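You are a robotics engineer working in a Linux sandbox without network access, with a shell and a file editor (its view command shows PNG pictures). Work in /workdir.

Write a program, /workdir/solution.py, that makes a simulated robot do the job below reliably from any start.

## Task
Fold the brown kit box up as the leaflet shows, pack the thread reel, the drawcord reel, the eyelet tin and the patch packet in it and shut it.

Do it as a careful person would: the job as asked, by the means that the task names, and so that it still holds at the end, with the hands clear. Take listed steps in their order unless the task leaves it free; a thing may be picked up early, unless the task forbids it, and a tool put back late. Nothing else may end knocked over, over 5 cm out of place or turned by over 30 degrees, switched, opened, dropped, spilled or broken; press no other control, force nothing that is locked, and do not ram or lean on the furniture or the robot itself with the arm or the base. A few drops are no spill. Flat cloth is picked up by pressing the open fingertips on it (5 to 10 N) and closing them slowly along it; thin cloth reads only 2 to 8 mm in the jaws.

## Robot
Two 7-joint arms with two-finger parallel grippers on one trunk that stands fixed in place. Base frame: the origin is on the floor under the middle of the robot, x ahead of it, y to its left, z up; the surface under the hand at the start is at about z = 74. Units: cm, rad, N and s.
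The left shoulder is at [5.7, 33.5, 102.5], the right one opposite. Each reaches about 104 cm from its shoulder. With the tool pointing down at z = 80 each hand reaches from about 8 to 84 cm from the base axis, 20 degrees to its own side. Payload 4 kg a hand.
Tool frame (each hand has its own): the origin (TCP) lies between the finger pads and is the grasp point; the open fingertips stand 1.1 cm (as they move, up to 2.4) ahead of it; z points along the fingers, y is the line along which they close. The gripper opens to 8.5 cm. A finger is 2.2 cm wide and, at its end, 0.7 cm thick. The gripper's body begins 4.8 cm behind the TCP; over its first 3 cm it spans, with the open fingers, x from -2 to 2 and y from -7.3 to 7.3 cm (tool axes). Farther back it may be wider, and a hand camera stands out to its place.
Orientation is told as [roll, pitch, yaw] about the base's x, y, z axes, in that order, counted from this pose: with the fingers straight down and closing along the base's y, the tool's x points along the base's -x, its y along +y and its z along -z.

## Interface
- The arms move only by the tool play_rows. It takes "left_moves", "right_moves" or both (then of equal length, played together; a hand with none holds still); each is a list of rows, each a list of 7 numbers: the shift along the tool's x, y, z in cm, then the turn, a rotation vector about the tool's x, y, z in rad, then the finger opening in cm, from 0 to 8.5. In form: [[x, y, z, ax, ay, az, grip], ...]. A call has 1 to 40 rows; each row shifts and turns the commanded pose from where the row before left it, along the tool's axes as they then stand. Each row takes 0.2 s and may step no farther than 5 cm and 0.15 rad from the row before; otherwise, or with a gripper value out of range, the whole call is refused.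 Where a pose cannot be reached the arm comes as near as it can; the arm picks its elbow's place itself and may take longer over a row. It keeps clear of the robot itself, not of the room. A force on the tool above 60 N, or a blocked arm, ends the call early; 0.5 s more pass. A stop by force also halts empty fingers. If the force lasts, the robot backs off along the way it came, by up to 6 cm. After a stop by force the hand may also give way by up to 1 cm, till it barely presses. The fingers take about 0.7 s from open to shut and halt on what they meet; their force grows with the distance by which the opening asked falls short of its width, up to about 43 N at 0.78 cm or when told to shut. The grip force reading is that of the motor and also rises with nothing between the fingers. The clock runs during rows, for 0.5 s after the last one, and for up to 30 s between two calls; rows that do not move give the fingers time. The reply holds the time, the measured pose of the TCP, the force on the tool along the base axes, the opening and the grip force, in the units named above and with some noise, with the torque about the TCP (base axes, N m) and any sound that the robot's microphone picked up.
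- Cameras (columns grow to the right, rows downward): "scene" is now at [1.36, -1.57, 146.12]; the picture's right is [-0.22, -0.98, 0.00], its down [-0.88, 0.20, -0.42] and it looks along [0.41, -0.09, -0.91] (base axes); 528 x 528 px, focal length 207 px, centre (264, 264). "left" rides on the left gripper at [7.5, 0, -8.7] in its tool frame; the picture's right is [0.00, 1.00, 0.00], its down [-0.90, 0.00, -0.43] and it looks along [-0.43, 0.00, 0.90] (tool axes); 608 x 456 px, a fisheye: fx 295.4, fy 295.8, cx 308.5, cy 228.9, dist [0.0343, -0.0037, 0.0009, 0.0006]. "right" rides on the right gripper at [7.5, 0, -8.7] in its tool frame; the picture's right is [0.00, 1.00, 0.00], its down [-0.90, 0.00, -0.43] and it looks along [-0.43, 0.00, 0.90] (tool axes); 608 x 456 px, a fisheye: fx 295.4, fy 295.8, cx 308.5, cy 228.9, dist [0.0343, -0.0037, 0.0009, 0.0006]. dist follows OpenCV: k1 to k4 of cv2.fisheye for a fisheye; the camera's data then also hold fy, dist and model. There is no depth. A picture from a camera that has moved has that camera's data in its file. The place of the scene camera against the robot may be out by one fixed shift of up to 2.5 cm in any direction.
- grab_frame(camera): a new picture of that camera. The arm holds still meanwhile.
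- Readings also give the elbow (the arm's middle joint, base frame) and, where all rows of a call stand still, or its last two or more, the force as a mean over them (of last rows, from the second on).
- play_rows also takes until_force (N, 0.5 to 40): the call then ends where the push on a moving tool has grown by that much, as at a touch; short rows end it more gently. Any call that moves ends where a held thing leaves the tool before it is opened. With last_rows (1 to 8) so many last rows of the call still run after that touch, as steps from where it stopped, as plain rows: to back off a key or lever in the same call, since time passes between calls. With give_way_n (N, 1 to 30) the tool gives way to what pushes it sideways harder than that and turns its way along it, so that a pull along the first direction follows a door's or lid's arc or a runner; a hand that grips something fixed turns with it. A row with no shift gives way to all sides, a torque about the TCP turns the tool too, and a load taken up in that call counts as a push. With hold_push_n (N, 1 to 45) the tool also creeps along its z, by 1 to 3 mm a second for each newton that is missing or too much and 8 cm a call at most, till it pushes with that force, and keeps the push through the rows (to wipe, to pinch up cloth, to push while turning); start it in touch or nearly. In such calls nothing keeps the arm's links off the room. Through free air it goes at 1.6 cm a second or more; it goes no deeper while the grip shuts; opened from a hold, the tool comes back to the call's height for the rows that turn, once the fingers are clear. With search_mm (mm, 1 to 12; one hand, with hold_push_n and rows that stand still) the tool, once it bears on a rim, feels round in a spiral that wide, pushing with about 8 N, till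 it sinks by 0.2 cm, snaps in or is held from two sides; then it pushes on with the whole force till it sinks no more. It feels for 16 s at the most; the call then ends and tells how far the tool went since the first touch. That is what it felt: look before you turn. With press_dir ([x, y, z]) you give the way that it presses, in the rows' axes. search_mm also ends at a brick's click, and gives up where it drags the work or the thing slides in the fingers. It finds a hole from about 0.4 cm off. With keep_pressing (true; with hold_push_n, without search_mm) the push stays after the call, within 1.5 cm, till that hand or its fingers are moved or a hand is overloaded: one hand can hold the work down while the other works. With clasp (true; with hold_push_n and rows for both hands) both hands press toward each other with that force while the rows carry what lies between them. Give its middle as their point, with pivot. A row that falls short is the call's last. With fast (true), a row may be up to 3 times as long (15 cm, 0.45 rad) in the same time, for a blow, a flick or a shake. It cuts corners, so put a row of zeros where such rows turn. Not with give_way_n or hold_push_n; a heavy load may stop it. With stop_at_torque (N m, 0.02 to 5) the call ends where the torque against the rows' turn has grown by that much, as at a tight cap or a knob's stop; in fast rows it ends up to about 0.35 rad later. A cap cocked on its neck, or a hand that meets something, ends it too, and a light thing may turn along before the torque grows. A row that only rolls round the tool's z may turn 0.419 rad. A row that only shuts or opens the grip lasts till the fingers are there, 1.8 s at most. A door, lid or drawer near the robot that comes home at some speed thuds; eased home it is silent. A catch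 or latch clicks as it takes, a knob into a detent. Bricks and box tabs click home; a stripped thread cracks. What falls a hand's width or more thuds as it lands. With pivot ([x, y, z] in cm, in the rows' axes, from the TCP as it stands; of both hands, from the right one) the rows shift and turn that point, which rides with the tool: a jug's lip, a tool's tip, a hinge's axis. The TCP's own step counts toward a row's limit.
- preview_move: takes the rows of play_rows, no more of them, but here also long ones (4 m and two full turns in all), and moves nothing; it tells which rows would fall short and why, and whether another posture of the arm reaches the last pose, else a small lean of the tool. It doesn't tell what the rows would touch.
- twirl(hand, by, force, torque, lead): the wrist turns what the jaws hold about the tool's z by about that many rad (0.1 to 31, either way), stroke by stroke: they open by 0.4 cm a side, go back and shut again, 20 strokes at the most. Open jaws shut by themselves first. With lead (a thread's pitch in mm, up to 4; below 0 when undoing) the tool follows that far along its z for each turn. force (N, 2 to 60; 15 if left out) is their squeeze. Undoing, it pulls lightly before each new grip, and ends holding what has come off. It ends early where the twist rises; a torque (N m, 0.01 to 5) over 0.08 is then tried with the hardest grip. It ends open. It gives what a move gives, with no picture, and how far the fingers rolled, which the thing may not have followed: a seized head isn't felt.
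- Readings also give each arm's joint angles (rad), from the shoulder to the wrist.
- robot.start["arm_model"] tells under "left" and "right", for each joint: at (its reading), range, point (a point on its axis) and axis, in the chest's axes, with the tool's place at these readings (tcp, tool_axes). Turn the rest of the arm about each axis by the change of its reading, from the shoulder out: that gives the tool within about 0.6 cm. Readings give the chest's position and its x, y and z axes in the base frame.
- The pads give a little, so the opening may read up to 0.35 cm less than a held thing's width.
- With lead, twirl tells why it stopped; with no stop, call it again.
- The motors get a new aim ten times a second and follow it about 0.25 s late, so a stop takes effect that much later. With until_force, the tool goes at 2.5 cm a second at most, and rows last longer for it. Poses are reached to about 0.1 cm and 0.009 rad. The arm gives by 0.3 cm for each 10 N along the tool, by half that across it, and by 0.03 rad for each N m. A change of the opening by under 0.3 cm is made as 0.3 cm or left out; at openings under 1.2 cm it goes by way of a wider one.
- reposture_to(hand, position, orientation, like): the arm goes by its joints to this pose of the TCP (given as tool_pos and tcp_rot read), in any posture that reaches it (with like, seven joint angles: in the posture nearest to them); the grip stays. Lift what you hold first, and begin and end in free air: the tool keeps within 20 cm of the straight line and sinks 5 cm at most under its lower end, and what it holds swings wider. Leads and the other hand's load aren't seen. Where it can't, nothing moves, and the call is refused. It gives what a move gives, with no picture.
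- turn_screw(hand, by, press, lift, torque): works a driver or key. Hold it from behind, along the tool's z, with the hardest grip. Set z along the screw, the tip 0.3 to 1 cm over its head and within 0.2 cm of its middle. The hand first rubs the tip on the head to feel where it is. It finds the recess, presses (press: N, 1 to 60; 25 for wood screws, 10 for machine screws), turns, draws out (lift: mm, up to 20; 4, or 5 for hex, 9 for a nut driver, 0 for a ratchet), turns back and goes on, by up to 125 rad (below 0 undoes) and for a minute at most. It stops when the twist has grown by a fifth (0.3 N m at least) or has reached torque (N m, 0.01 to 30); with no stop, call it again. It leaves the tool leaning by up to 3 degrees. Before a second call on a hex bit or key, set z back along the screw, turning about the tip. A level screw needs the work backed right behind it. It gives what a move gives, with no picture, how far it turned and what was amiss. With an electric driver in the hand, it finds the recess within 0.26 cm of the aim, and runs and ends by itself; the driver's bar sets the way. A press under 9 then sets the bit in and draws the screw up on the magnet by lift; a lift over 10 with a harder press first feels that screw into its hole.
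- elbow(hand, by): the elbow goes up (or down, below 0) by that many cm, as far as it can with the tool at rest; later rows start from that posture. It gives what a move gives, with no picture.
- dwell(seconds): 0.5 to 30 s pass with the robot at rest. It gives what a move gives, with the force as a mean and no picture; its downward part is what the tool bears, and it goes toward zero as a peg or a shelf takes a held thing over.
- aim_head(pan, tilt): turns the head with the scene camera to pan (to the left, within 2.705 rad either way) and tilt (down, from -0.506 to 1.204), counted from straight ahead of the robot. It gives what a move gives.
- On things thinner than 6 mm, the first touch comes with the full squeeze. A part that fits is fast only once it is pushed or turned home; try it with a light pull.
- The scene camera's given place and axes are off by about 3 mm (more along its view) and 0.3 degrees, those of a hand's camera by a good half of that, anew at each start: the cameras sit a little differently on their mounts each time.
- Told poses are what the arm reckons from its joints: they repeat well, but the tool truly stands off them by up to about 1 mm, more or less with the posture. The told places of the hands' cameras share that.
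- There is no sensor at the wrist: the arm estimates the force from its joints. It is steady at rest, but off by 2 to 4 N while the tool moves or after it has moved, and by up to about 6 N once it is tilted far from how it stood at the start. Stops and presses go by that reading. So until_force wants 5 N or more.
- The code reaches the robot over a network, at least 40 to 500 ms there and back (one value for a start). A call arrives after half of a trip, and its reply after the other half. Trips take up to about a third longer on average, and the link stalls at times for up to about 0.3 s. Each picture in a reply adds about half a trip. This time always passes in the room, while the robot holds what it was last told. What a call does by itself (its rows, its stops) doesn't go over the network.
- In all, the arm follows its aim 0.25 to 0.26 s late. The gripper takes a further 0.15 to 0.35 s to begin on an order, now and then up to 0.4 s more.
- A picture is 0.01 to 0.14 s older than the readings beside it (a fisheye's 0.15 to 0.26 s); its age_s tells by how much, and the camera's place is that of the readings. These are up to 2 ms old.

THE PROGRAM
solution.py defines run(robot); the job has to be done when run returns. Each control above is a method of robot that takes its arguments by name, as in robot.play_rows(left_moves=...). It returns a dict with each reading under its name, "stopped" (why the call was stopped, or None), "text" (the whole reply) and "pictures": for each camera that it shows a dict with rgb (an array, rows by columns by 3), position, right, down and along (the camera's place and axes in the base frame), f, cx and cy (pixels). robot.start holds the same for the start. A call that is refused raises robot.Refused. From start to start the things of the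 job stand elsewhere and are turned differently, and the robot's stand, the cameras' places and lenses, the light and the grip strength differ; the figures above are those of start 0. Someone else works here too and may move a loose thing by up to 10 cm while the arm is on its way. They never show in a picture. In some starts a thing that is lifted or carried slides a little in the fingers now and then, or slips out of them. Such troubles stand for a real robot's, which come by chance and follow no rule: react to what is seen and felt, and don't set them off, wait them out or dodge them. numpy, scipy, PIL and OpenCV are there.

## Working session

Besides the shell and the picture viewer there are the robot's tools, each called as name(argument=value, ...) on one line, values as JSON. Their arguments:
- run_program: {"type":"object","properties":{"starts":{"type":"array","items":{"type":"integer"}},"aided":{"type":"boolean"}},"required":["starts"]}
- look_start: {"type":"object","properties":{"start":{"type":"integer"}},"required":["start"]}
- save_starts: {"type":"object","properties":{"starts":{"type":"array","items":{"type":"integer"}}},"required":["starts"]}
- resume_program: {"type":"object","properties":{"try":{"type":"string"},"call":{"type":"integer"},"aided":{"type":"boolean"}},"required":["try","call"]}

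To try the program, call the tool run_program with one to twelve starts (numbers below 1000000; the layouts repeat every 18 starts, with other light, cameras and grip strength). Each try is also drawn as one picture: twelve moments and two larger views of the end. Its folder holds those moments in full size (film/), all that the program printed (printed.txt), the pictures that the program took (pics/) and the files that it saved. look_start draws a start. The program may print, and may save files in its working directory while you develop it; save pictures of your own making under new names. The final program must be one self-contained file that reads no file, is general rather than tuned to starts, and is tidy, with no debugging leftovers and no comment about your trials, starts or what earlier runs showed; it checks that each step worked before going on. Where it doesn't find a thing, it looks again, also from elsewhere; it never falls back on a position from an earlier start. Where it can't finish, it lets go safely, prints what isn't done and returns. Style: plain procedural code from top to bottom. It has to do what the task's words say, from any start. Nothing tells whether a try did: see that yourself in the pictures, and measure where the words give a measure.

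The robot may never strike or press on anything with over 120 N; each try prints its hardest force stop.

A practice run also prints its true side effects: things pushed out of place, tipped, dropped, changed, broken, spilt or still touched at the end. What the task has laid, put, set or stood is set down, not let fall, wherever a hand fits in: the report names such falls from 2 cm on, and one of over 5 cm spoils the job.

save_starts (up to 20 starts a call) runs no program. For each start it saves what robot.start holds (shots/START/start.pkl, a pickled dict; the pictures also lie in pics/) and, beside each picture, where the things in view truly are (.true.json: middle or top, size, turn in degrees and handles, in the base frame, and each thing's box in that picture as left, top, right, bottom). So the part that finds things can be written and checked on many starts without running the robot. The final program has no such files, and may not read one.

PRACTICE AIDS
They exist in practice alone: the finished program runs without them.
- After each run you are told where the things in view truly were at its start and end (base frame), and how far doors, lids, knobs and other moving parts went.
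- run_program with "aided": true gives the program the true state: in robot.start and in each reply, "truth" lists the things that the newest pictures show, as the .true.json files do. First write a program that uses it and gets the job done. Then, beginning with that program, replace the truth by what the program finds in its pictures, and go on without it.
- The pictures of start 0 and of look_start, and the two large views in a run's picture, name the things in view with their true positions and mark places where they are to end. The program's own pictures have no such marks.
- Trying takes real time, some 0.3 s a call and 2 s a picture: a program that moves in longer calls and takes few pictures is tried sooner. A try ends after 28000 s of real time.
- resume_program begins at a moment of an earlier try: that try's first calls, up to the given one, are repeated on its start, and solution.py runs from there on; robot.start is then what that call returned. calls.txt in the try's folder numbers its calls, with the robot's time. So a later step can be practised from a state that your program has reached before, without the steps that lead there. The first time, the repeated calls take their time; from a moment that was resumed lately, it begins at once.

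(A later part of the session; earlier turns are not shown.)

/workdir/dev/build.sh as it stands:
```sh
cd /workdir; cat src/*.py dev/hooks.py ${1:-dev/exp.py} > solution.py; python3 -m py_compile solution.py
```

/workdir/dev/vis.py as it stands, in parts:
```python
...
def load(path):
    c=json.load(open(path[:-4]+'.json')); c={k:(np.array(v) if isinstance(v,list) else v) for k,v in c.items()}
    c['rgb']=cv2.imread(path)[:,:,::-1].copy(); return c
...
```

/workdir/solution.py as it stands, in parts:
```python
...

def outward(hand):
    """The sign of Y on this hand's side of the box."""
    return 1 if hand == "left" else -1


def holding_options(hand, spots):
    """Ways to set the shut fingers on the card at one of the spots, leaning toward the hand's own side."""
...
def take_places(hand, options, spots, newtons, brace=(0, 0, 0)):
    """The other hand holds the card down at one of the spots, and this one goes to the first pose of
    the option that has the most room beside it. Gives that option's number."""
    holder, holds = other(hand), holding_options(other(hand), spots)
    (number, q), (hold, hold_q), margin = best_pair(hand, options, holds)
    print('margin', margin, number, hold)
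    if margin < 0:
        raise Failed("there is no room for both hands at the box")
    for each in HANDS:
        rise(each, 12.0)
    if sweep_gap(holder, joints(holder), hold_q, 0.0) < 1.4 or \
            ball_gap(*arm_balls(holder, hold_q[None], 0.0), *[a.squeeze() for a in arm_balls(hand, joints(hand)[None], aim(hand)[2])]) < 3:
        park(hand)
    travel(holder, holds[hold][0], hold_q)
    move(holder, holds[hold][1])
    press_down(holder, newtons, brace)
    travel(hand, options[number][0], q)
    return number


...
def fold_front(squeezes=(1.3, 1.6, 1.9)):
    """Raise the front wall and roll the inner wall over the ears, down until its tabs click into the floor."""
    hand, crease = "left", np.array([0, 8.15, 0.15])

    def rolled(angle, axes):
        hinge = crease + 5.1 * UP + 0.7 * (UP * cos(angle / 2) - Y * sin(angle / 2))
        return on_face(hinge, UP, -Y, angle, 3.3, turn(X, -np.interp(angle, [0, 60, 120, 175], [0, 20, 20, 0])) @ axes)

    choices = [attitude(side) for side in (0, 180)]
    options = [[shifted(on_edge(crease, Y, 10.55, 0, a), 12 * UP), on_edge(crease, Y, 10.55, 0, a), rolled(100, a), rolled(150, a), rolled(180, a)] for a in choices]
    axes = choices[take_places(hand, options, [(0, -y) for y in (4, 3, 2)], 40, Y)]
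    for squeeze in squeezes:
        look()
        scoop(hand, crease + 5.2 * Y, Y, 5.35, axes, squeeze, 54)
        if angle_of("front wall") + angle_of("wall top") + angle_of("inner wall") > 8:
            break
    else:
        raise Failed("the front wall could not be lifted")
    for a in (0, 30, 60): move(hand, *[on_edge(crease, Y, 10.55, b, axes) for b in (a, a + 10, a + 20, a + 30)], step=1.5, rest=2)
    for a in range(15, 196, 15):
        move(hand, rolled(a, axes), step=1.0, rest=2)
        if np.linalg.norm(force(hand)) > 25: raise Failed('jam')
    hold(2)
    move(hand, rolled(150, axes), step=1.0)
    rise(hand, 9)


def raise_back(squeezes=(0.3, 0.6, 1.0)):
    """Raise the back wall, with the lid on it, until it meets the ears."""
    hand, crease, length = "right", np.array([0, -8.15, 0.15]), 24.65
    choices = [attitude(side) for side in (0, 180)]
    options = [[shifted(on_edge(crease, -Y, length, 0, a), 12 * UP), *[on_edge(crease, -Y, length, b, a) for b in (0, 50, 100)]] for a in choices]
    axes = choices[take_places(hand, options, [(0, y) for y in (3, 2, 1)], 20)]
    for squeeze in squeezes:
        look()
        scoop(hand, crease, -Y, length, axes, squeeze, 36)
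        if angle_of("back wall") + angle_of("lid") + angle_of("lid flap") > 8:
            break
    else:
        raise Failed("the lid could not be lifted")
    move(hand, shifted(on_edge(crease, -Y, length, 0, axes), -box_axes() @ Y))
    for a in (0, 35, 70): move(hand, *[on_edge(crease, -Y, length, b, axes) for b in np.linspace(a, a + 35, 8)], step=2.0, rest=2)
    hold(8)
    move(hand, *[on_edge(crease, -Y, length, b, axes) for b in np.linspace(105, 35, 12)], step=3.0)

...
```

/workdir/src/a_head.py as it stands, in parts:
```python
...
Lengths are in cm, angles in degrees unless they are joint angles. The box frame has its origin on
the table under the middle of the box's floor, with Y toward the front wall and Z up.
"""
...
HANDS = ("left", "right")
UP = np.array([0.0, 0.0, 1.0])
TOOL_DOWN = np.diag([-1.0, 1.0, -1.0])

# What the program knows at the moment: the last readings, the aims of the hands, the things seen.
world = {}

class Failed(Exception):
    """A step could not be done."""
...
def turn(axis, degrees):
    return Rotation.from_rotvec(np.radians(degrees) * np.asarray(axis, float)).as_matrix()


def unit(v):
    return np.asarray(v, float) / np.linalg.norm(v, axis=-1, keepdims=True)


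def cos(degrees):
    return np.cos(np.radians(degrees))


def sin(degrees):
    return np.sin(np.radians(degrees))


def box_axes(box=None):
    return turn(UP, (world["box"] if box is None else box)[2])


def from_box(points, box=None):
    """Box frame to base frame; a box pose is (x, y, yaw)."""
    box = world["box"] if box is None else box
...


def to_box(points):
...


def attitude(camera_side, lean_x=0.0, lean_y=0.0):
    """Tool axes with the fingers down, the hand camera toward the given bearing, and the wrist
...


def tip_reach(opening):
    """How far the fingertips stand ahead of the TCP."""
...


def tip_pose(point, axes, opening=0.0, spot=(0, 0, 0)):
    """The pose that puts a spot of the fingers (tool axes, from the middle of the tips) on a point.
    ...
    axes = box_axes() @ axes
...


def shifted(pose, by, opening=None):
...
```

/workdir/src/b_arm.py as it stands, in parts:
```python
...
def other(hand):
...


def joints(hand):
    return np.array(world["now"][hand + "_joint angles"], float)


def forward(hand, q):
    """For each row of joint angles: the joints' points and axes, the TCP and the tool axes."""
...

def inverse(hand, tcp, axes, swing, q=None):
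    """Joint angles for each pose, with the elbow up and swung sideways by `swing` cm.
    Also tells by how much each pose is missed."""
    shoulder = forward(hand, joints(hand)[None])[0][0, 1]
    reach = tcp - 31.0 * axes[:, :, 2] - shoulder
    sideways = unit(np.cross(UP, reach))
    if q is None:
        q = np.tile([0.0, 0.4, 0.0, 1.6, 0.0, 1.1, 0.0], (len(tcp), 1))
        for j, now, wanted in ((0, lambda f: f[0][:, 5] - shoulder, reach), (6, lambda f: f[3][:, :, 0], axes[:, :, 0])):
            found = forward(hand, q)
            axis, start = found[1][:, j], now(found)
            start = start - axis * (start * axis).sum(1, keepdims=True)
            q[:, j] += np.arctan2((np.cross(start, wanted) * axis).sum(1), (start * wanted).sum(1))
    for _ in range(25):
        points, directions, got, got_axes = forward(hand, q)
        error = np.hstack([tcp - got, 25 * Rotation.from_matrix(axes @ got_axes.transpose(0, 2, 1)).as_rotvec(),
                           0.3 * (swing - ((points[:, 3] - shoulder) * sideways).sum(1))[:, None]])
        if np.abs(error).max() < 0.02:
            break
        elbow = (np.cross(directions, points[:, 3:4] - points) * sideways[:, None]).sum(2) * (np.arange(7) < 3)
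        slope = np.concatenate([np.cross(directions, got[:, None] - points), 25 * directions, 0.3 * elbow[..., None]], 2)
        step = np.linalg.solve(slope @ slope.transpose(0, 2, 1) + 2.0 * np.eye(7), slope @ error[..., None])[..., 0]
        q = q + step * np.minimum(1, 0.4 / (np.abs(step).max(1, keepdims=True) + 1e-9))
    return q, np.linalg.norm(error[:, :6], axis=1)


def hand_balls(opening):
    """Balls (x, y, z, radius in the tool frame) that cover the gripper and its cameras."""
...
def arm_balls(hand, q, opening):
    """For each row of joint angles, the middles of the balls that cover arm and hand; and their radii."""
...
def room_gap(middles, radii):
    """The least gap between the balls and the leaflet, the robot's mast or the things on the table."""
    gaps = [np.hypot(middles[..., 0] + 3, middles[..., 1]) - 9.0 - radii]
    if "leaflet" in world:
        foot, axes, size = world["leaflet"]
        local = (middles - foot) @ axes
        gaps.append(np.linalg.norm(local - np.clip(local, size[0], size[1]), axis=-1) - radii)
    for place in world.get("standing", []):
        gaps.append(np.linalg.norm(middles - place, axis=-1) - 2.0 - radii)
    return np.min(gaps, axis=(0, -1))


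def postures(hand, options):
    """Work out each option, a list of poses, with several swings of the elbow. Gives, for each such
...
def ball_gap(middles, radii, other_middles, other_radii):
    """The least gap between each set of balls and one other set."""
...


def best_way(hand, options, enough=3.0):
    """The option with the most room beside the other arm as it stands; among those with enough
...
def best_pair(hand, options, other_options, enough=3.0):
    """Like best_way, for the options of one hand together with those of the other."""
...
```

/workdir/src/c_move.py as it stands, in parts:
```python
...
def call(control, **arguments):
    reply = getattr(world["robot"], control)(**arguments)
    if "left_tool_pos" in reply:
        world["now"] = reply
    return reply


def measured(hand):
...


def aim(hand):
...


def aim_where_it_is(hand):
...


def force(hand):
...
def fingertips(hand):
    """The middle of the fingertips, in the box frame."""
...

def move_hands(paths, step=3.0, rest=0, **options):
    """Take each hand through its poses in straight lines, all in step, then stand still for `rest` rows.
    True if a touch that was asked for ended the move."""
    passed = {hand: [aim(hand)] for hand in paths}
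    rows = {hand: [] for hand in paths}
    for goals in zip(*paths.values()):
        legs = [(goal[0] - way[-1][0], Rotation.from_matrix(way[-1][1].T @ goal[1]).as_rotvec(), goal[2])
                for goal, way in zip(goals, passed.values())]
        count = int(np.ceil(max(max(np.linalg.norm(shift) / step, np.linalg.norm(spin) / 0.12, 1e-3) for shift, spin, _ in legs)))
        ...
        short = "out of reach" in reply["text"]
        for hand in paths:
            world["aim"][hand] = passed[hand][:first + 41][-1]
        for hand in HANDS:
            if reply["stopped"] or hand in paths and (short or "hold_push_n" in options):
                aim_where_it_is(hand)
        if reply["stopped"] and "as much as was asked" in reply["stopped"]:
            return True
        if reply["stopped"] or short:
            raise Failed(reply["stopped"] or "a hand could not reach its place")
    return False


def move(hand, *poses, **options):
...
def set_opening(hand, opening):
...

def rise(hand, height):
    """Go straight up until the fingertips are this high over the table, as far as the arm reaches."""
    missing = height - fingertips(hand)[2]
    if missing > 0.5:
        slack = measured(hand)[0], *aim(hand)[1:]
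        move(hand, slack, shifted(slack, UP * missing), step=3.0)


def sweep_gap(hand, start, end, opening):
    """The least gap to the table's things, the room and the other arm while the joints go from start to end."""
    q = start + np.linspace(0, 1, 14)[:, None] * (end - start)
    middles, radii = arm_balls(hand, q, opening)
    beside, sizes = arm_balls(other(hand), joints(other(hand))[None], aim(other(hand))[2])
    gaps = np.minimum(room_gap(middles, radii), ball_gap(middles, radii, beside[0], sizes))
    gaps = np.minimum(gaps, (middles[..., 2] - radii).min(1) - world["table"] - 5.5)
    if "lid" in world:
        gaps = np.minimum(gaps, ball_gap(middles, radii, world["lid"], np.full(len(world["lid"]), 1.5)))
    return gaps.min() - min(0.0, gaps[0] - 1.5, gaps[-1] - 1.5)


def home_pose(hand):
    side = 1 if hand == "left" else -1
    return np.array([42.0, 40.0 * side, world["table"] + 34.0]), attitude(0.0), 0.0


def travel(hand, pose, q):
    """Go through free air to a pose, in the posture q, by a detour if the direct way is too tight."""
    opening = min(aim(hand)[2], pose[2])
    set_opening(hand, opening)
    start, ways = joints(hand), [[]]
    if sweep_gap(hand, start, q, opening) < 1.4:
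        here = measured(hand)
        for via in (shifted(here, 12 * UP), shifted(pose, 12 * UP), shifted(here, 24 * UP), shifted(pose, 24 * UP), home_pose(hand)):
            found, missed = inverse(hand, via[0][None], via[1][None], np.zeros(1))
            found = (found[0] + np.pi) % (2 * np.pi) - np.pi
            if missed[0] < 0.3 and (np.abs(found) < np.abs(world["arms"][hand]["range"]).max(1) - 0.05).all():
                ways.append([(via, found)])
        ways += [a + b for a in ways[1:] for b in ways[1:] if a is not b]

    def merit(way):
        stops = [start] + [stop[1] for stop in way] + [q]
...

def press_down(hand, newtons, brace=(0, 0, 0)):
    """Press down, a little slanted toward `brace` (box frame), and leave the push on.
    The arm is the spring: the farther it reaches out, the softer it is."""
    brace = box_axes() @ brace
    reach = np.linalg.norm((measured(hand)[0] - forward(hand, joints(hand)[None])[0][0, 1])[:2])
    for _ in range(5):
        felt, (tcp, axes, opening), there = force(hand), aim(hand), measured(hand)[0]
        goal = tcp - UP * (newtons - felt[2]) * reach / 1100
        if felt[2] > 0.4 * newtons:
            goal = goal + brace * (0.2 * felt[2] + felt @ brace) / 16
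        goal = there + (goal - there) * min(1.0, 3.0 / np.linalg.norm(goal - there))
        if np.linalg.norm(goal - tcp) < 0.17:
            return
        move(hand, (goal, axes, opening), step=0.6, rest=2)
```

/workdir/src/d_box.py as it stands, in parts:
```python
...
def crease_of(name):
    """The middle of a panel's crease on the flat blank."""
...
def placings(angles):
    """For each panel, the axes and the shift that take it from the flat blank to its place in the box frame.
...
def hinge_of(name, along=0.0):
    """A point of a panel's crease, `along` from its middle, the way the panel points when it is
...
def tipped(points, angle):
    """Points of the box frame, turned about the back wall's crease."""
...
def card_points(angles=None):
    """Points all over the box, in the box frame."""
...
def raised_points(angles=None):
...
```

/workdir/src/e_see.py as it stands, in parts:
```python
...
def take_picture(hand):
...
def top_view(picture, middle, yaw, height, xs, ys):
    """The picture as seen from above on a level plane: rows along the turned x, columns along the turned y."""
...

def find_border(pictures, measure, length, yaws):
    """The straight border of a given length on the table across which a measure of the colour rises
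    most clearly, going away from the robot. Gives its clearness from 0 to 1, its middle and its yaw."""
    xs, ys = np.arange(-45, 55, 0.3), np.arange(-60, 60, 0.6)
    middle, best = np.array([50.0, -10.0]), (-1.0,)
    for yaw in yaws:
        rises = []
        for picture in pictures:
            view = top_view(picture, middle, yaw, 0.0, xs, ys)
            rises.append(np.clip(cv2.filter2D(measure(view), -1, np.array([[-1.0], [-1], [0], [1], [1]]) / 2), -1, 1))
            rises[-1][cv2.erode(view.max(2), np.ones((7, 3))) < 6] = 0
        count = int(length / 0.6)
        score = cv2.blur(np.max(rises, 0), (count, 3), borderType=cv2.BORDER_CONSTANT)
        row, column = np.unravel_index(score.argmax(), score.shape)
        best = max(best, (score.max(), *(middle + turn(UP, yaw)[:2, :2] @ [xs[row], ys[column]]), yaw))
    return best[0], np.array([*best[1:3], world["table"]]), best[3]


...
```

```bash
cd /workdir && cp -r src dev/src_old && python - <<'E'
s=open('src/c_move.py').read()
a=s.index('def rise(hand'); b=s.index('def press_down')
s=s[:a]+'''def rise(hand, height):
    """Go straight up until the fingertips are this high over the table."""
    missing = height - fingertips(hand)[2]
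    if missing > 0.5:
        slack = measured(hand)[0], *aim(hand)[1:]
        move(hand, slack, shifted(slack, UP * missing), must_reach=False)


def sweep_gap(hand, start, end, opening):
    """The least gap to the table's things, the room and the other arm while the joints go from start to end."""
    q = start + np.linspace(0, 1, 14)[:, None] * (end - start)
    middles, radii = arm_balls(hand, q, opening)
    beside, sizes = arm_balls(other(hand), joints(other(hand))[None], aim(other(hand))[2])
    gaps = np.minimum(room_gap(middles, radii), ball_gap(middles, radii, beside[0], sizes))
    gaps = np.minimum(gaps, (middles[..., 2] - radii).min(1) - world["table"] - 5.5)
    if "box" in world:
        card = from_box(raised_points())
        gaps = np.minimum(gaps, ball_gap(middles, radii, card, np.full(len(card), 1.0)))
    return gaps.min() - min(0.0, gaps[0] - 1.5, gaps[-1] - 1.5)


def home_pose(hand):
    return np.array([42.0, 40.0 * outward(hand), world["table"] + 34.0]), attitude(0.0), 0.0


def travel(hand, pose, q):
    """Go through free air to a pose, in the posture q, by a detour if the direct way is too tight."""
    opening = min(aim(hand)[2], pose[2])
    set_opening(hand, opening)
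    here, stops = measured(hand), []
    for via in (shifted(here, 12 * UP), shifted(pose, 12 * UP), shifted(here, 24 * UP), shifted(pose, 24 * UP), home_pose(hand)):
        _, found, _, _, margin = postures(hand, [[via]])
        if margin.max() > 0:
            stops.append((via, found[margin.argmax()]))

    def merit(way):
        passed = [joints(hand)] + [like for _, like in way]
        return min(1.4, *(sweep_gap(hand, a, b, opening) for a, b in zip(passed, passed[1:]))) - 0.1 * len(way)

    ways = [[(pose, q)]] + [[a, (pose, q)] for a in stops] + [[a, b, (pose, q)] for a in stops for b in stops if a is not b]
    for _ in range(4):
        way = ways[0] if merit(ways[0]) > 1.25 else max(ways, key=merit)
        ways = [each for each in ways if each is not way] or ways
        try:
            for via, like in way:
                reply = call("reposture_to", hand=hand, position=via[0].tolist(), like=like.tolist(),
                             orientation=Rotation.from_matrix(via[1] @ TOOL_DOWN).as_euler("xyz").tolist())
                world["aim"][hand] = (via[0], via[1], opening)
                if reply["stopped"]:
                    aim_where_it_is(hand)
                    raise Failed(reply["stopped"])
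        except world["robot"].Refused:
            continue
        return set_opening(hand, pose[2])
    raise Failed(f"the {hand} arm found no way to its place")


def go_to(hand, options):
    """Go to the first pose of the option that has the most room. Gives that option's number."""
    number, q, margin = best_way(hand, options)
    if margin < 0:
        park(other(hand))
        number, q, margin = best_way(hand, options)
    if margin < 0:
        raise Failed(f"there is no room for the {hand} hand")
    rise(hand, 11.0)
    travel(hand, options[number][0], q)
    return number


def park(hand):
    """Take the hand up and out to its own side."""
    rise(hand, 12.0)
    pose = home_pose(hand)
    if np.linalg.norm(measured(hand)[0] - pose[0]) > 3:
        travel(hand, pose, best_way(hand, [[pose]])[1])


'''+s[b:]
s=s.replace('def move_hands(paths, step=3.0, rest=0, **options):','def move_hands(paths, step=3.0, rest=0, must_reach=True, **options):')
s=s.replace('if reply["stopped"] or short:','if reply["stopped"] or short and must_reach:')
s=s.replace('''        world["now"] = reply
''','''        world["now"] = reply
    world["clicks"] = world.get("clicks", 0) + str(reply.get("heard", "")).count("click")
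''')
s+='''

def wait(seconds):
    call("dwell", seconds=seconds)
'''
open('src/c_move.py','w').write(s)
s=open('src/b_arm.py').read()
s=s.replace('''def joints(hand):''','''def outward(hand):
    """The sign of y on this hand's side."""
    return 1 if hand == "left" else -1


def joints(hand):''')
s=s.replace('''    for place in world.get("standing", []):
        gaps.append(np.linalg.norm(middles - place, axis=-1) - 2.0 - radii)
''','''    for name, (place, _) in world["things"].items():
        if name != world.get("fetching"):
            width, length, height = THINGS[name]
            gaps.append(np.hypot(np.maximum(np.linalg.norm(middles[..., :2] - place[:2], axis=-1) - length / 2, 0),
                                 np.maximum(middles[..., 2] - world["table"] - height, 0)) - radii)
''')
open('src/b_arm.py','w').write(s)
s=open('src/a_head.py').read()
s=s.replace('''
# What the program''','''
# The things to pack: width, length and height.
THINGS = {"patch packet": (3.4, 5.0, 2.2), "thread reel": (3.0, 3.0, 3.2),
          "drawcord reel": (4.4, 4.4, 2.4), "eyelet tin": (3.9, 3.9, 2.0)}

# What the program''')
open('src/a_head.py','w').write(s)
E
cat > src/f_fold.py <<'E'


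# ---------------------------------------------------------------------------- hands at the card

SHUT_FINGERS = np.array([[x, y * side, z] for x in (-1.1, 1.1) for side in (-1, 1)
                         for y, z in ((0.55, 0), (1.25, -0.6), (1.25, -3.0))])


def against(point, normal, axes, gap=0.0):
    """The pose in which the shut fingers lie against a panel, at a point of its middle plane."""
    return tip_pose(point + normal * (MIDDLE + gap - (SHUT_FINGERS @ axes.T @ normal).min()), axes)


def on_face(hinge, angle, radius, axes, gap=0.0):
    """The fingers against the outer face of a panel that stands at `angle`, `radius` from its crease."""
    crease, flat, first = hinge
    return against(crease + radius * (flat * cos(angle) + first * sin(angle)), flat * sin(angle) - first * cos(angle), axes, gap)


def on_edge(hinge, angle, length, axes):
    """The back of the upright fingers against the edge of a rising panel."""
    crease, flat, _ = hinge
    return tip_pose(crease + flat * (length * cos(angle) + 1.3) + UP * max(0.15, length * sin(angle) - 2.6), axes)


def lid_slope():
    """How steeply the back wall rises from the table."""
    return max(0.0, world["angles"]["back wall"] - world["angles"]["floor"])


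def holding_path(spot, axes):
    """From above down to a spot of the card; a spot on the raised lid is taken down with it."""
    if spot[1] < -8.15 and lid_slope() > 10:
        path = [tip_pose(tipped([*spot, 1.3], -a), axes) for a in np.linspace(lid_slope() + 5, 0, 5)]
        return [shifted(path[0], 5 * UP), *path]
    return [tip_pose([*spot, z], axes) for z in (12.0, 1.3)]


def holds_for(hand, spots, card):
    """Ways to set the shut fingers on one of the spots, leaning to the hand's own side, clear of the given card."""
    leans = [(0, 25), (0, 15), (0, 35), (20, 15), (-20, 15), (20, 25), (-20, 25), (20, 35), (-20, 35), (0, 45), (-20, 45), (20, 45)]
    all_axes = [attitude(side, lean_x, lean_y * outward(hand)) for lean_x, lean_y in leans for side in (0, 90, 180, 270)]
    balls = hand_balls(0.0)

    def is_clear(spot, axes):
        middles = (balls[:, :3] - UP * tip_reach(0)) @ axes.T + [*spot, 0.4]
        return ball_gap(middles, balls[:, 3], card, np.zeros(len(card))) > 0.2

    return [(spot, axes) for spot in spots for axes in all_axes if is_clear(spot, axes)]


def make_way(hand, q):
    """Park the other hand if it stands where this one is to go, or in its way."""
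    beside, sizes = arm_balls(other(hand), joints(other(hand))[None], aim(other(hand))[2])
    if ball_gap(*arm_balls(hand, q[None], 0.0), beside[0], sizes)[0] < 3 or sweep_gap(hand, joints(hand), q, 0.0) < 0:
        park(other(hand))


def take_places(hand, options, spots, newtons, brace=(0, 0, 0), card=None):
    """The other hand holds the card down at one of the spots, and this one goes to the first pose of
    the option that has the most room beside it. Gives that option's number."""
    holder = other(hand)
    holds = holds_for(holder, spots, raised_points() if card is None else card)
    (number, q), (hold, hold_q), margin = best_pair(hand, options, [holding_path(*each) for each in holds])
    if margin < 0:
        raise Failed("there is no room for both hands at the box")
    for each in HANDS:
        rise(each, 12.0)
    make_way(holder, hold_q)
    travel(holder, holding_path(*holds[hold])[0], hold_q)
    look(holder)
    move(holder, *holding_path(*holds[hold]), step=2.0)
    press_down(holder, newtons, brace)
    if holds[hold][0][1] < -8.15:
        world["angles"]["floor"] = world["angles"]["back wall"]
    travel(hand, options[number][0], q)
    return number


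def scoop(hand, hinge, length, axes, squeeze, top=50):
    """Lift a flat panel by its edge: the fingertips, on the table, press against the edge and go up
    along its arc. True if the panel came along."""
    crease, flat, _ = hinge

    def at(out, z):
        return tip_pose(crease * [1, 1, 0] + flat * (out + 0.55) + UP * z, axes)

    move(hand, at(length + 0.8, 3.0), at(length + 0.8, 0.6))
    move(hand, at(length + 0.8, -0.25), step=0.3, rest=2)
    floor = measured(hand)[0][2] - at(0, 0)[0][2] - 0.02
    move(hand, at(length + 0.8, floor), at(length - squeeze, floor), step=0.5, rest=2)
    move(hand, *[at((length - squeeze) * cos(a), (length - squeeze / 2) * sin(a) + floor) for a in np.linspace(0, top, 13)[1:]], rest=2)
    lifted = force(hand) @ box_axes() @ flat > 4
    move(hand, at(length + 1.0, length * sin(top)), step=1.5)
    return lifted


# ---------------------------------------------------------------------------- room to work

# Where each step puts the fingers: hand, X, Y, the least and the most distance from that hand's
# shoulder, and whether the spot needs the table under it.
FINGER_SPOTS = {
    "near side": [("left", -14.2, 3, 26, 69, True), ("right", 0, -2, 24, 80, True)],
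    "far side": [("right", 14.2, -3, 26, 69, True), ("left", -7, 2, 24, 80, True)],
    "front ears": [("left", -11.5, 10.5, 26, 76, False), ("left", 11.5, 10.5, 26, 76, False)],
    "back ears": [("right", -11.5, -10.5, 26, 76, False), ("right", 11.5, -10.5, 26, 76, False)],
    "front wall": [("left", 0, 20.5, 26, 69, True), ("left", 0, 5, 26, 69, True)],
    "back wall": [("left", 0, 11.5, 26, 76, False), ("right", -7, -11.8, 22, 80, True)],
    "lid": [("right", -12.8, -25, 26, 69, True), ("right", 12.8, -25, 26, 69, True), ("right", 0, -34.2, 26, 69, True),
            ("left", 0, -19, 24, 83, True), ("left", 0, 11.5, 26, 69, False)],
    "things": [("left", 0, -3, 26, 72, True)],
}


def laid_out(points, boxes):
    """For each box pose, where points of the box frame lie over the table."""
    c, s = cos(boxes[:, 2:]), sin(boxes[:, 2:])
    return np.stack([boxes[:, :1] + c * points[:, 0] - s * points[:, 1], boxes[:, 1:2] + s * points[:, 0] + c * points[:, 1]], -1)


def clearances(places):
    """For places over the table: how far they are inside its edge, from the leaflet, and from the loose things."""
    middle, normal = world["edge"]
    foot, axes, _ = world["leaflet"]
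    along = np.clip((places - foot[:2]) @ axes[:2, 0], -21, 21)
    behind = np.clip((places - foot[:2]) @ unit(axes[:2, 2]), 0, 20)
    nearest = foot[:2] + along[..., None] * axes[:2, 0] + behind[..., None] * unit(axes[:2, 2])
    things = [np.linalg.norm(places - place[:2], axis=-1) - THINGS[name][1] / 2 for name, (place, _) in world["things"].items()]
    return (places - middle[:2]) @ normal[:2], np.linalg.norm(places - nearest, axis=-1), np.min([np.full(places.shape[:-1], 99.0), *things], 0)


def room_for(step, boxes):
    """For each box pose, the margin in cm by which the hands have room for a step."""
    spots = FINGER_SPOTS[step]
    places = laid_out(np.array([spot[1:3] for spot in spots], float), boxes)
    inside, to_leaflet, to_things = clearances(places)
    margins = [to_leaflet.min(1) - 2.5, to_things.min(1) - 1.8]
    for k, (hand, _, _, least, most, on_table) in enumerate(spots):
        reach = np.linalg.norm(places[:, k] - shoulder_of(hand)[:2], axis=1)
        margins += [(reach - least) / 1.5, (most - reach) / 1.5] + [inside[:, k] - 0.8] * on_table
    return np.min(margins, 0)


def best_place(step):
    """The pose near the present one with room for this step and, as far as can be, for the later ones."""
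    box, card = world["box"], card_points()[::3]
    grid = np.stack(np.meshgrid(np.arange(-12, 12.1, 0.75), np.arange(-18, 18.1, 1.5), np.arange(-15, 21, 3.0)), -1)
    boxes = grid.reshape(-1, 3) + [box[0], box[1], 0]
    steps = list(FINGER_SPOTS)
    score = 4 * np.minimum(room_for(step, boxes), 1.5) - 0.04 * np.linalg.norm((boxes - box) * [1, 1, 0.3], axis=1) - 0.02 * np.abs(boxes[:, 2])
    for later in steps[steps.index(step) + 1:]:
        score += np.clip(room_for(later, boxes), -2, 1.5)
    boxes, score = boxes[np.argsort(-score)[:1500]], np.sort(score)[::-1][:1500]
    for share in (0.5, 1.0):
        inside, to_leaflet, to_things = clearances(laid_out(np.vstack([[0, 0, 0], card]), box + share * (boxes - box)))
        score += 8 * np.minimum(np.minimum(np.minimum(to_leaflet, to_things).min(1) - 2.0 * share, inside[:, 0] - 8), 0)
    return boxes[score.argmax()]


def carried(pose, start, end):
    """A pose that rides along while the box goes from one place to another."""
    spin = turn(UP, end[2] - start[2])
    return spin @ (pose[0] - from_box([0, 0, 0], start)) + from_box([0, 0, 0], end), spin @ pose[1], pose[2]


def slide_box(goal):
    """Slide the blank over the table with a fingertip on its floor and one on its lid."""
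    start, spots = world["box"], {"left": (0, 3), "right": (0, -22)}
    end = start + (goal - start) * [1.1, 1.1, 1.25]
    holds = {hand: [(spots[hand], attitude(side)) for side in (0, 180)] + holds_for(hand, [spots[hand]], raised_points()) for hand in HANDS}
    options = {hand: [[*holding_path(*hold), carried(holding_path(*hold)[-1], start, end)] for hold in holds[hand]] for hand in HANDS}
    *chosen, margin = best_pair("left", options["left"], options["right"])
    if margin < 0:
        raise Failed("there is no room to slide the box")
    for hand in HANDS:
        rise(hand, 12.0)
    for hand, (number, q) in zip(HANDS, chosen):
        make_way(hand, q)
        travel(hand, options[hand][number][0], q)
    look("right")
    move_hands({hand: holding_path(*holds[hand][number]) for hand, (number, _) in zip(HANDS, chosen)})
    for hand in HANDS:
        press_down(hand, 9)
    move_hands({hand: [carried(aim(hand), start, box) for box in np.linspace(start, end, 6)[1:]] for hand in HANDS}, step=0.8, rest=2)
    move_hands({hand: [(measured(hand)[0], *aim(hand)[1:]), shifted(aim(hand), 14 * UP)] for hand in HANDS})
    world["box"] = goal
    find_box([take_picture(hand) for hand in HANDS], 5.0, 12.0)


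def make_room(step):
    """Slide the box to a better place for as long as the hands lack room for a step."""
    for _ in range(4):
        room, goal = room_for(step, world["box"][None])[0], best_place(step)
        if room > min(0.3, room_for(step, goal[None])[0] - 0.7):
            return
        slide_box(goal)


# ---------------------------------------------------------------------------- folding

SPRING = 0.64  # the share of a further bend that a crease keeps


def fold_up(name, hand, length, alongs, spots, overbend, wanted):
    """Raise a flat panel and bend it past its place, until it springs back into the wanted range of angles."""
    radius = min(3.4, length - 1.2)
    flat = PANELS[name][1]
    choices = [(along, attitude(side + 90 * abs(flat[0]))) for along in alongs for side in (0, 180)]
    options = []
    for along, axes in choices:
        hinge = crease_of(name) + along * np.abs(np.cross(flat, UP)), flat, UP
        options.append([shifted(on_edge(hinge, 0, length, axes), 12 * UP), on_edge(hinge, 0, length, axes), on_face(hinge, overbend, radius, axes)])
    lying = dict(world["angles"], floor=world["angles"]["back wall"])
    along, axes = choices[take_places(hand, options, spots, 38 if "side" in name else 33, flat, raised_points(lying))]
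    squeeze, bent = 1.3, False
    for _ in range(6):
        look(hand, name)
        angle, hinge = world["angles"][name], hinge_of(name, along)
        if wanted[0] <= angle <= wanted[1] or bent and overbend >= 174 and wanted[0] - 3 < angle <= wanted[1]:
            return
        if angle > wanted[1]:
            back = [on_face((hinge[0], -flat, UP), 180 - a, radius, axes) for a in (angle + 25, np.mean(wanted) - 20)]
            move(hand, shifted(back[0], 6 * UP), *back, step=1.0, rest=2)
            move(hand, back[0], step=1.0)
        elif angle > 15 or scoop(hand, hinge, length, axes, squeeze):
            overbend = min(174, overbend + bent * (np.mean(wanted) - angle) / SPRING)
            rising = [on_edge(hinge, a, length, axes) for a in range(0, 90, 10)]
            move(hand, rising[0])
            move(hand, *rising, *[on_face(hinge, a, radius, axes) for a in np.linspace(90, overbend, 9)], step=1.0, rest=2)
            wait(5)
            move(hand, *[on_face(hinge, a, radius, axes) for a in np.linspace(overbend, wanted[0] - 25, 7)], step=1.5)
            bent, world["angles"][name] = True, np.mean(wanted)
        else:
            squeeze = min(squeeze + 0.3, 1.9)
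        rise(hand, 12.0)
    raise Failed(f"the {name} could not be folded")


def fold_side(which):
    hand, sign = ("left", -1) if which == "near" else ("right", 1)
    make_room(which + " side")
    fold_up(which + " side", hand, 5.1, [y * outward(hand) for y in (1, 3, 5)],
            [(-sign * x, y * outward(hand)) for y in (0, -2) for x in (0, 1.5, 3)], 168.0, (87, 97))


def fold_ears(which):
    """Swing both ears at one end of the box in, past square, so that they stay about square."""
    hand, end = ("left", 1) if which == "front" else ("right", -1)
    make_room(which + " ears")
    names = {-1: f"near {which} ear", 1: f"far {which} ear"}

    def path(sign, axes, angles):
        return [on_face(hinge_of(names[sign], -0.4 * sign), a, 3.7, axes) for a in angles]

    choices = [attitude(side, lean) for lean in (0, -10, -20) for side in (0, 90, 180, 270)]
    options = [[shifted(path(-1, axes, [-45])[0], 9 * UP), *path(-1, axes, (-45, 100, 160)), *path(1, axes, (-45, 100, 160))] for axes in choices]
    axes = choices[take_places(hand, options, [(0, -end * y) for y in (4, 2, 0)], 15)]
    overbend = {-1: 157.0, 1: 157.0}
    for attempt in range(4):
        look(hand, *names.values(), "near side", "far side")
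        short = [sign for sign in names if world["angles"][names[sign]] < 84]
        if not short:
            break
        for sign in short:
            angle = world["angles"][names[sign]]
            overbend[sign] = min(170, overbend[sign] + (attempt > 0 and angle > 60) * (91 - angle) / SPRING)
            start = path(sign, axes, [angle - 45])[0]
            move(hand, shifted(start, 7 * UP), start)
            move(hand, *path(sign, axes, np.linspace(angle - 45, overbend[sign], 16)), step=1.2, rest=2)
            wait(4)
            move(hand, *path(sign, axes, np.linspace(overbend[sign], 65, 8)), step=1.5)
            rise(hand, 9.0)
            world["angles"][names[sign]] = 91.0
        move(hand, tip_pose([0, 10 * end, 13], axes))
    else:
        raise Failed(f"the {which} ears could not be folded")
    for side in ("near side", "far side") if which == "back" else ():
        nudge = [on_face(hinge_of(side, -5.5), a, 3.4, axes) for a in (60, 97)]
        move(hand, shifted(nudge[0], 6.5 * UP), nudge[0])
        move(hand, nudge[1], step=0.7, rest=2)
        move(hand, nudge[0], shifted(nudge[0], 6.5 * UP), step=2.0)
        world["angles"][side] = 91.5


def fold_front():
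    """Raise the front wall and roll the inner wall over the ears, down until its tabs click into the floor."""
    hand, parts = "left", ("front wall", "wall top", "inner wall")
    make_room("front wall")
    hinge = hinge_of("front wall")

    def rolled(angle, axes):
        top = hinge[0] + 5.1 * UP + 0.7 * (UP * cos(angle / 2) - Y * sin(angle / 2))
        return on_face((top, UP, -Y), angle, 3.3, turn(X, -np.interp(angle, [0, 60, 120, 175], [0, 20, 20, 0])) @ axes)

    choices = [attitude(side) for side in (0, 180)]
    options = [[shifted(on_edge(hinge, 0, 10.55, axes), 12 * UP), on_edge(hinge, 0, 10.55, axes), *[rolled(a, axes) for a in (100, 150, 180)]]
               for axes in choices]
    axes = choices[take_places(hand, options, [(0, -y) for y in (4, 3, 2)], 40, Y)]
    look(hand)
    if sum(world["angles"][part] for part in parts) < 20:
        if not any(scoop(hand, (hinge[0] + 5.2 * Y, Y, UP), 5.35, axes, squeeze, 48) for squeeze in (1.2, 1.5, 1.8)):
            raise Failed("the front wall could not be lifted")
    world["angles"].update(zip(parts, (55.0, 40.0, 70.0)))
    move(hand, *[on_edge(hinge, a, 10.55, axes) for a in range(0, 91, 10)], *[rolled(a, axes) for a in range(15, 151, 15)], step=1.2, rest=2)

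    # The fingers go down inside and pry the inner wall flush; then their knuckle presses the wall's top.
    move(hand, tip_pose([0, 5.6, 2.3], axes), step=0.5)
    move(hand, aim(hand), rest=10, hold_push_n=19, press_dir=(box_axes() @ unit([0, 1, -0.15]) @ aim(hand)[1]).tolist())
    wall, knuckle, world["clicks"] = fingertips(hand)[1] + 1.3, (0, 1.3 * np.sign(axes[1, 1]), -3.95), 0
    for ahead, height, lean in ((1.2, 5.6, 0), (0.8, 4.9, 0), (1.1, 4.6, 4), (1.1, 4.0, 5), (1.1, 3.6, 6), (1.0, 3.3, 6),
                                (1.0, 3.0, 6.5), (0.9, 2.7, 6.5), (0.9, 2.5, 6.5), (0.8, 2.3, 6.5)):
        move(hand, tip_pose([0, wall + ahead, height], turn(X, lean) @ axes, 0, knuckle), step=0.1, rest=3)
        if world["clicks"] >= 2 or np.linalg.norm(force(hand)) > 50:
            break
    move(hand, tip_pose([0, wall - 1.3, 2.2], axes), step=0.3, rest=2)
    move(hand, tip_pose([0, 4.5, 2.4], axes), step=0.5)
    rise(hand, 12.0)
    if world["clicks"] == 0:
        raise Failed("the inner wall's tabs did not click in")
    world["angles"].update(zip(parts, (90.0, 92.0, 87.0)))


def raise_back():
    """Crease the back wall: it is held down while the tray is tipped up against it. The tray then
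    stays tipped, with the lid flat on the table."""
    hand = "left"
    make_room("back wall")
    make_room("lid")

    def pushing(angle, axes, gap):
        return against(tipped([0, 8.15, 2.6], angle), turn(X, angle) @ Y, axes, gap)

    choices = [attitude(side, 0, lean) for lean in (35, 45) for side in (0, 180, 90, 270)]
    options = [[shifted(pushing(0, axes, 2), 10 * UP), *[pushing(a, axes, 0) for a in (0, 45, 93)]] for axes in choices]
    swept = np.concatenate([raised_points(dict(world["angles"], **{"floor": a, "back wall": a})) for a in (0, 30, 60, 93)])
    axes = choices[take_places(hand, options, [(0, -11.8)], 30, card=swept)]
    look(hand)
    start = world["angles"]["floor"]
    move(hand, pushing(start, axes, 1.5))
    move(hand, pushing(start, axes, -0.5), step=0.5, rest=2)
    move(hand, *[pushing(a, axes, -0.5) for a in np.linspace(start, 93, 20)], step=1.5, rest=2)
    wait(10)
    move(hand, *[pushing(a, axes, -0.5) for a in range(88, 54, -5)], step=1.5, rest=2)
    move(hand, pushing(55, axes, 2), step=0.5, rest=2)
    world["angles"].update({"floor": 41.0, "back wall": 41.0})
    rise(hand, 19.0)
    look(hand, "floor")
    if world["angles"]["back wall"] < 20:
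        raise Failed("the back wall could not be raised")


def fold_wing(which):
    sign = -1 if which == "near" else 1
    fold_up(which + " wing", "right", 4.1, (-2.2, -4.2), [(-sign * x, y) for y in (-20, -18, -22) for x in (0, 2, 4)], 162.0, (92, 101))


def fold_flap():
    """The flap is left short of square: its spring against the inner wall is what keeps the lid shut."""
    fold_up("flap", "right", 4.24, (0,), [(0, y) for y in (-20, -18, -22)], 124.0, (62, 76))


def lower_tray():
    """Push the tipped tray back onto its floor; the back wall and the lid rise behind it."""
    hand = "right"
    rise("left", 17.0)
    park("left")
    rise(hand, 24.0)
    start = world["angles"]["floor"]

    def pushing(angle, axes):
        return tip_pose(tipped([0, -1, 0.7], angle), axes)

    choices = [attitude(side, 0, -15) for side in (0, 180)]
    axes = choices[go_to(hand, [[shifted(pushing(start + 8, axes), 14 * UP), pushing(start + 8, axes), pushing(0, axes)] for axes in choices])]
    look(hand, "floor")
    start = world["angles"]["floor"]
    if start > 5:
        move(hand, shifted(pushing(start + 10, axes), 8 * UP), pushing(start + 10, axes))
        move(hand, *[pushing(a, axes) for a in np.linspace(start + 5, 0, 10)], step=0.6, rest=3)
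        world["angles"]["floor"] = 0.0
        rise(hand, 24.0)
        look(hand, "floor")
    if world["angles"]["floor"] > 5:
        raise Failed("the tray could not be set back on its floor")
    park(hand)
E
cat > src/g_pack.py <<'E'


# ---------------------------------------------------------------------------- packing and shutting

# Where each thing goes in the tray, and the bearing of the hand camera there (box frame).
PLACES = {"patch packet": ((-2.9, -3.2), 45), "thread reel": ((3.2, -3.5), 135),
          "drawcord reel": ((2.9, 2.5), 45), "eyelet tin": ((-3.1, 2.6), 135)}


def is_packed(name):
    return name in world["things"] and np.abs(to_box(world["things"][name][0])[:2]).max() < 7


def pack(name):
    """Take a thing from the table and set it down in its corner of the tray."""
    hand, (width, length, _), (spot, bearing) = "left", THINGS[name], PLACES[name]
    if is_packed(name):
        return
    world["fetching"] = name

    def holding(place, side, lean, height, opening):
        return tip_pose([*place[:2], 0], turn(UP, side) @ attitude(0, lean), opening, (0, 0, -0.9))[0] + UP * (height + 0.9), \
            box_axes() @ turn(UP, side) @ attitude(0, lean), opening

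    def taking(side, lean, height, opening=width + 2.4):
        place, yaw = world["things"][name]
        return holding(to_box(place), side + (length > width) * (yaw - world["box"][2]), lean, height, opening)

    choices = [(side, put, lean) for lean in (0, 15, -15) for side in range(0, 360, 180 if length > width else 30) for put in (bearing, bearing + 180)]
    options = [[taking(side, lean, 12), taking(side, lean, 0.5), holding(spot, put, lean, 9, width), holding(spot, put, lean, 0.8, width + 0.8)]
               for side, put, lean in choices]
    side, put, lean = choices[go_to(hand, options)]
    look_at_thing(hand, name)
    move(hand, taking(side, lean, 12), taking(side, lean, 4.5))
    if move(hand, taking(side, lean, 0.5), step=0.5, until_force=9):
        raise Failed(f"the fingers met something beside the {name}")
    move(hand, taking(side, lean, 0.5, width - 0.4), rest=3)
    held = measured(hand)[2]
    if abs(held - width) > 0.5 or world["now"][hand + "_grasp_force"] < 8:
        raise Failed(f"the {name} was not caught")
    move(hand, taking(side, lean, 8.0, width - 0.4), step=1.5)
    del world["things"][name]
    move(hand, holding(spot, put, lean, 8.0, width - 0.4), step=2.0)
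    look(hand)
    move(hand, holding(spot, put, lean, 8.0, width - 0.4), holding(spot, put, lean, 2.8, width - 0.4), step=1.5)
    move(hand, holding(spot, put, lean, 0.6, width - 0.4), step=0.4, until_force=6)
    set_opening(hand, width + 0.8)
    rise(hand, 13.0)
    world["things"][name] = from_box([*spot, 0.3]), world["box"][2] + put
    look_at_thing(hand, name)
    if not is_packed(name):
        raise Failed(f"the {name} is not in the box")


def shut_lid():
    """The right hand brings the lid over while the left one stops the tray and tucks the flap in."""
    back, top = hinge_of("back wall"), (crease_of("back wall") + 5.14 * UP, UP, Y)
    start = world["angles"]["back wall"] - 10

    def at_front(y, z, axes):
        return against(np.array([0, y - MIDDLE, MIDDLE + z]), Y, axes)

    stops = [attitude(side, lean, 45) for lean in (0, -20) for side in (0, 180, 90, 270)]
    pushes = [attitude(side, lean, -45) for lean in (0, -20, 20) for side in (0, 180)]
    stop_options = [[at_front(10, 12, axes), at_front(8.3, 4, axes), at_front(6.9, 6.6, axes)] for axes in stops]
    push_options = [[shifted(on_face(back, start, 18.5, axes, 3), 10 * UP - 6 * box_axes() @ Y), on_face(back, start, 18.5, axes),
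                     on_face(back, 92, 15, axes), on_face(top, 75, 7, axes), on_face(top, 93, 13, axes)] for axes in pushes]
    stop = stops[go_to("left", stop_options)]
    push = pushes[go_to("right", push_options)]
    look("left")

    def press(*poses):
        move("right", *poses, step=0.6, rest=2)
        if np.linalg.norm(force("right")) > 16:
            raise Failed("the lid caught on the box's rim")

    move("left", at_front(9.5, 4, stop), at_front(8.35, 4, stop), step=1.5)
    move("right", on_face(back, start, 21, push, 3), on_face(back, start, 18.5, push))
    move("right", *[on_face(back, a, np.interp(a, [60, 92], [18.5, 15]), push) for a in np.linspace(start, 92, 13)], step=1.5)
    for angles in ((20, 36), (42, 48), (56, 64)):
        press(*[on_face(top, a, np.interp(a, [0, 60], [10, 7]), push) for a in angles])
    move("left", at_front(11, 4, stop), at_front(11, 7.3, stop), step=1.5)
    press(on_face(top, 72, 7, push))
    look("left")
    move("left", at_front(9, 7, stop), at_front(6.8, 6.6, stop), step=0.7, rest=2)
    press(on_face(top, 80, 7, push))
    move("left", at_front(8.8, 6.5, stop), at_front(8.8, 4, stop), at_front(8.35, 4, stop), step=0.7)
    for angle, radius in ((84, 8), (87, 10), (90, 12.5), (94.5, 13)):
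        press(on_face(top, angle, radius, push))
    wait(2)
    world["angles"].update({"back wall": 88.0, "lid": 94.5, "flap": 85.0})
    move("right", shifted(aim("right"), 2 * UP), step=0.5)
    rise("right", 20.0)
    move("left", at_front(11, 4, stop))
    rise("left", 16.0)
    wait(3)
    look("left", "lid")
    if world["angles"]["back wall"] + world["angles"]["lid"] < 174:
        raise Failed("the lid did not stay shut")
E
cat > src/h_run.py <<'E'


# ---------------------------------------------------------------------------- the job

def begin(robot):
    start = robot.start
    world.update({"robot": robot, "now": start, "arms": start["arm_model"], "chest": np.array(start["chest position"]),
                  "chest axes": np.array(start["chest axes"]).T, "table": 74.0, "things": {}, "angles": dict.fromkeys(PANELS, 0.0)})
    world["aim"] = {hand: (*measured(hand)[:2], 8.5) for hand in HANDS}


def let_go():
    """Open the fingers if they hold something, and take both hands up."""
    world["fetching"] = None
    for hand in HANDS:
        try:
            if aim(hand)[2] > 1:
                set_opening(hand, min(8.5, measured(hand)[2] + 1.2))
            rise(hand, 20.0)
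        except Failed as trouble:
            print(f"The {hand} hand could not be raised: {trouble}")


STEPS = [("fold the near side up", fold_side, "near"), ("fold the far side up", fold_side, "far"),
         ("fold the front ears in", fold_ears, "front"), ("fold the back ears in", fold_ears, "back"),
         ("fold and lock the front wall", fold_front), ("raise the back wall", raise_back),
         ("fold the near wing", fold_wing, "near"), ("fold the far wing", fold_wing, "far"), ("fold the flap", fold_flap),
         ("set the tray on its floor", lower_tray), *[(f"pack the {name}", pack, name) for name in THINGS], ("shut the lid", shut_lid)]


def run(robot):
    begin(robot)
    done, failures, surveyed = 0, 0, False
    while done < len(STEPS) and failures < 4:
        what, step, *arguments = STEPS[done]
        try:
            if not surveyed:
                survey()
            step(*arguments)
            done, failures, surveyed = done + 1, 0, True
        except (Failed, robot.Refused) as trouble:
            print(f"Trying to {what}: {trouble}")
            failures, surveyed = failures + 1, False
            let_go()
    let_go()
    print("Not done: " + "; ".join(step[0] for step in STEPS[done:]) if done < len(STEPS) else "The box is folded, packed and shut.")
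E
python - <<'E'
s=open('src/b_arm.py').read()
s=s.replace('''def inverse(hand''','''def shoulder_of(hand):
    return forward(hand, joints(hand)[None])[0][0, 1]


def inverse(hand''').replace("shoulder = forward(hand, joints(hand)[None])[0][0, 1]","shoulder = shoulder_of(hand)")
open('src/b_arm.py','w').write(s)
s=open('src/c_move.py').read()
s=s.replace("forward(hand, joints(hand)[None])[0][0, 1]","shoulder_of(hand)")
open('src/c_move.py','w').write(s)
s=open('src/e_see.py').read()
a=s.index('def find_border')
s=s[:a]+'''def find_border(pictures, measure, length, yaws, nearest):
    """The straight border of a given length on the table, beyond x = `nearest`, across which a measure
    of the colour rises most clearly. Gives its clearness from 0 to 1, its middle and its yaw."""
    xs, ys = np.arange(-50, 55, 0.3), np.arange(-60, 60, 0.6)
    middle, best = np.array([50.0, -10.0]), (-1.0,)
    for yaw in yaws:
        rises = []
        for picture in pictures:
            view = top_view(picture, middle, yaw, 0.0, xs, ys)
            rises.append(np.clip(cv2.filter2D(measure(view), -1, np.array([[-1.0], [-1], [0], [1], [1]]) / 180), -1, 1))
            rises[-1][cv2.erode(view.max(2), np.ones((7, 3))) < 6] = 0
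        score = cv2.blur(np.max(rises, 0), (int(length / 0.6), 3), borderType=cv2.BORDER_CONSTANT)
        score[middle[0] + xs[:, None] * cos(yaw) - ys * sin(yaw) < nearest] = 0
        row, column = np.unravel_index(score.argmax(), score.shape)
        best = max(best, (score.max(), *(middle + turn(UP, yaw)[:2, :2] @ [xs[row], ys[column]]), yaw))
    return best[0], np.array([*best[1:3], world["table"]]), best[3]


def find_table_and_leaflet(pictures):
    """The table's edge is where the wood begins, and the leaflet's foot where the white paper does."""
    clearness, middle, yaw = find_border(pictures, lambda rgb: rgb[..., 0] - 0.6 * rgb[..., 2], 110, np.arange(-10, 10.1, 1.0), 5)
    if clearness < 0.3:
        return False
    world["edge"] = middle, turn(UP, yaw) @ X
    clearness, foot, yaw = find_border(pictures, lambda rgb: np.minimum(rgb[..., 2], 1.6 * rgb[..., 2] - 0.6 * rgb[..., 0]), 42,
                                       np.arange(-30, 30.1, 1.5), middle[0] + 15)
    if clearness < 0.45:
        return False
    leaning = np.array([[0, sin(30), cos(30)], [1, 0, 0], [0, cos(30), -sin(30)]])
    world["leaflet"] = foot - 0.3 * X, turn(UP, yaw) @ leaning, np.array([[-21, 0, 0], [21, 30.5, 1.0]])
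    return True


def overview(x):
    """Pictures from both hands, high over the table."""
    poses = {hand: (np.array([x, y, world["table"] + 36]), attitude(0.0), 0.0) for hand, y in zip(HANDS, (14, -26))}
    for hand in HANDS:
        rise(hand, 22.0)
    for hand in HANDS:
        go_to(hand, [[poses[hand]]])
    return [take_picture(hand) for hand in HANDS]


def survey():
    """Find the table's edge, the leaflet, the box and the things; from several places if need be."""
    for ahead in (0, 6, -6, 3):
        x = world["edge"][0][0] + 27 + ahead if "edge" in world else 52 + ahead
        pictures = overview(np.clip(x, 38, 66))
        if ("leaflet" in world or find_table_and_leaflet(pictures)) and find_all(pictures):
            return
    raise Failed("the box or the things could not be found")
'''
open('src/e_see.py','w').write(s)
E
cat > dev/hooks.py <<'E'

# ======== dev hooks
import json, time, traceback, pickle, sys
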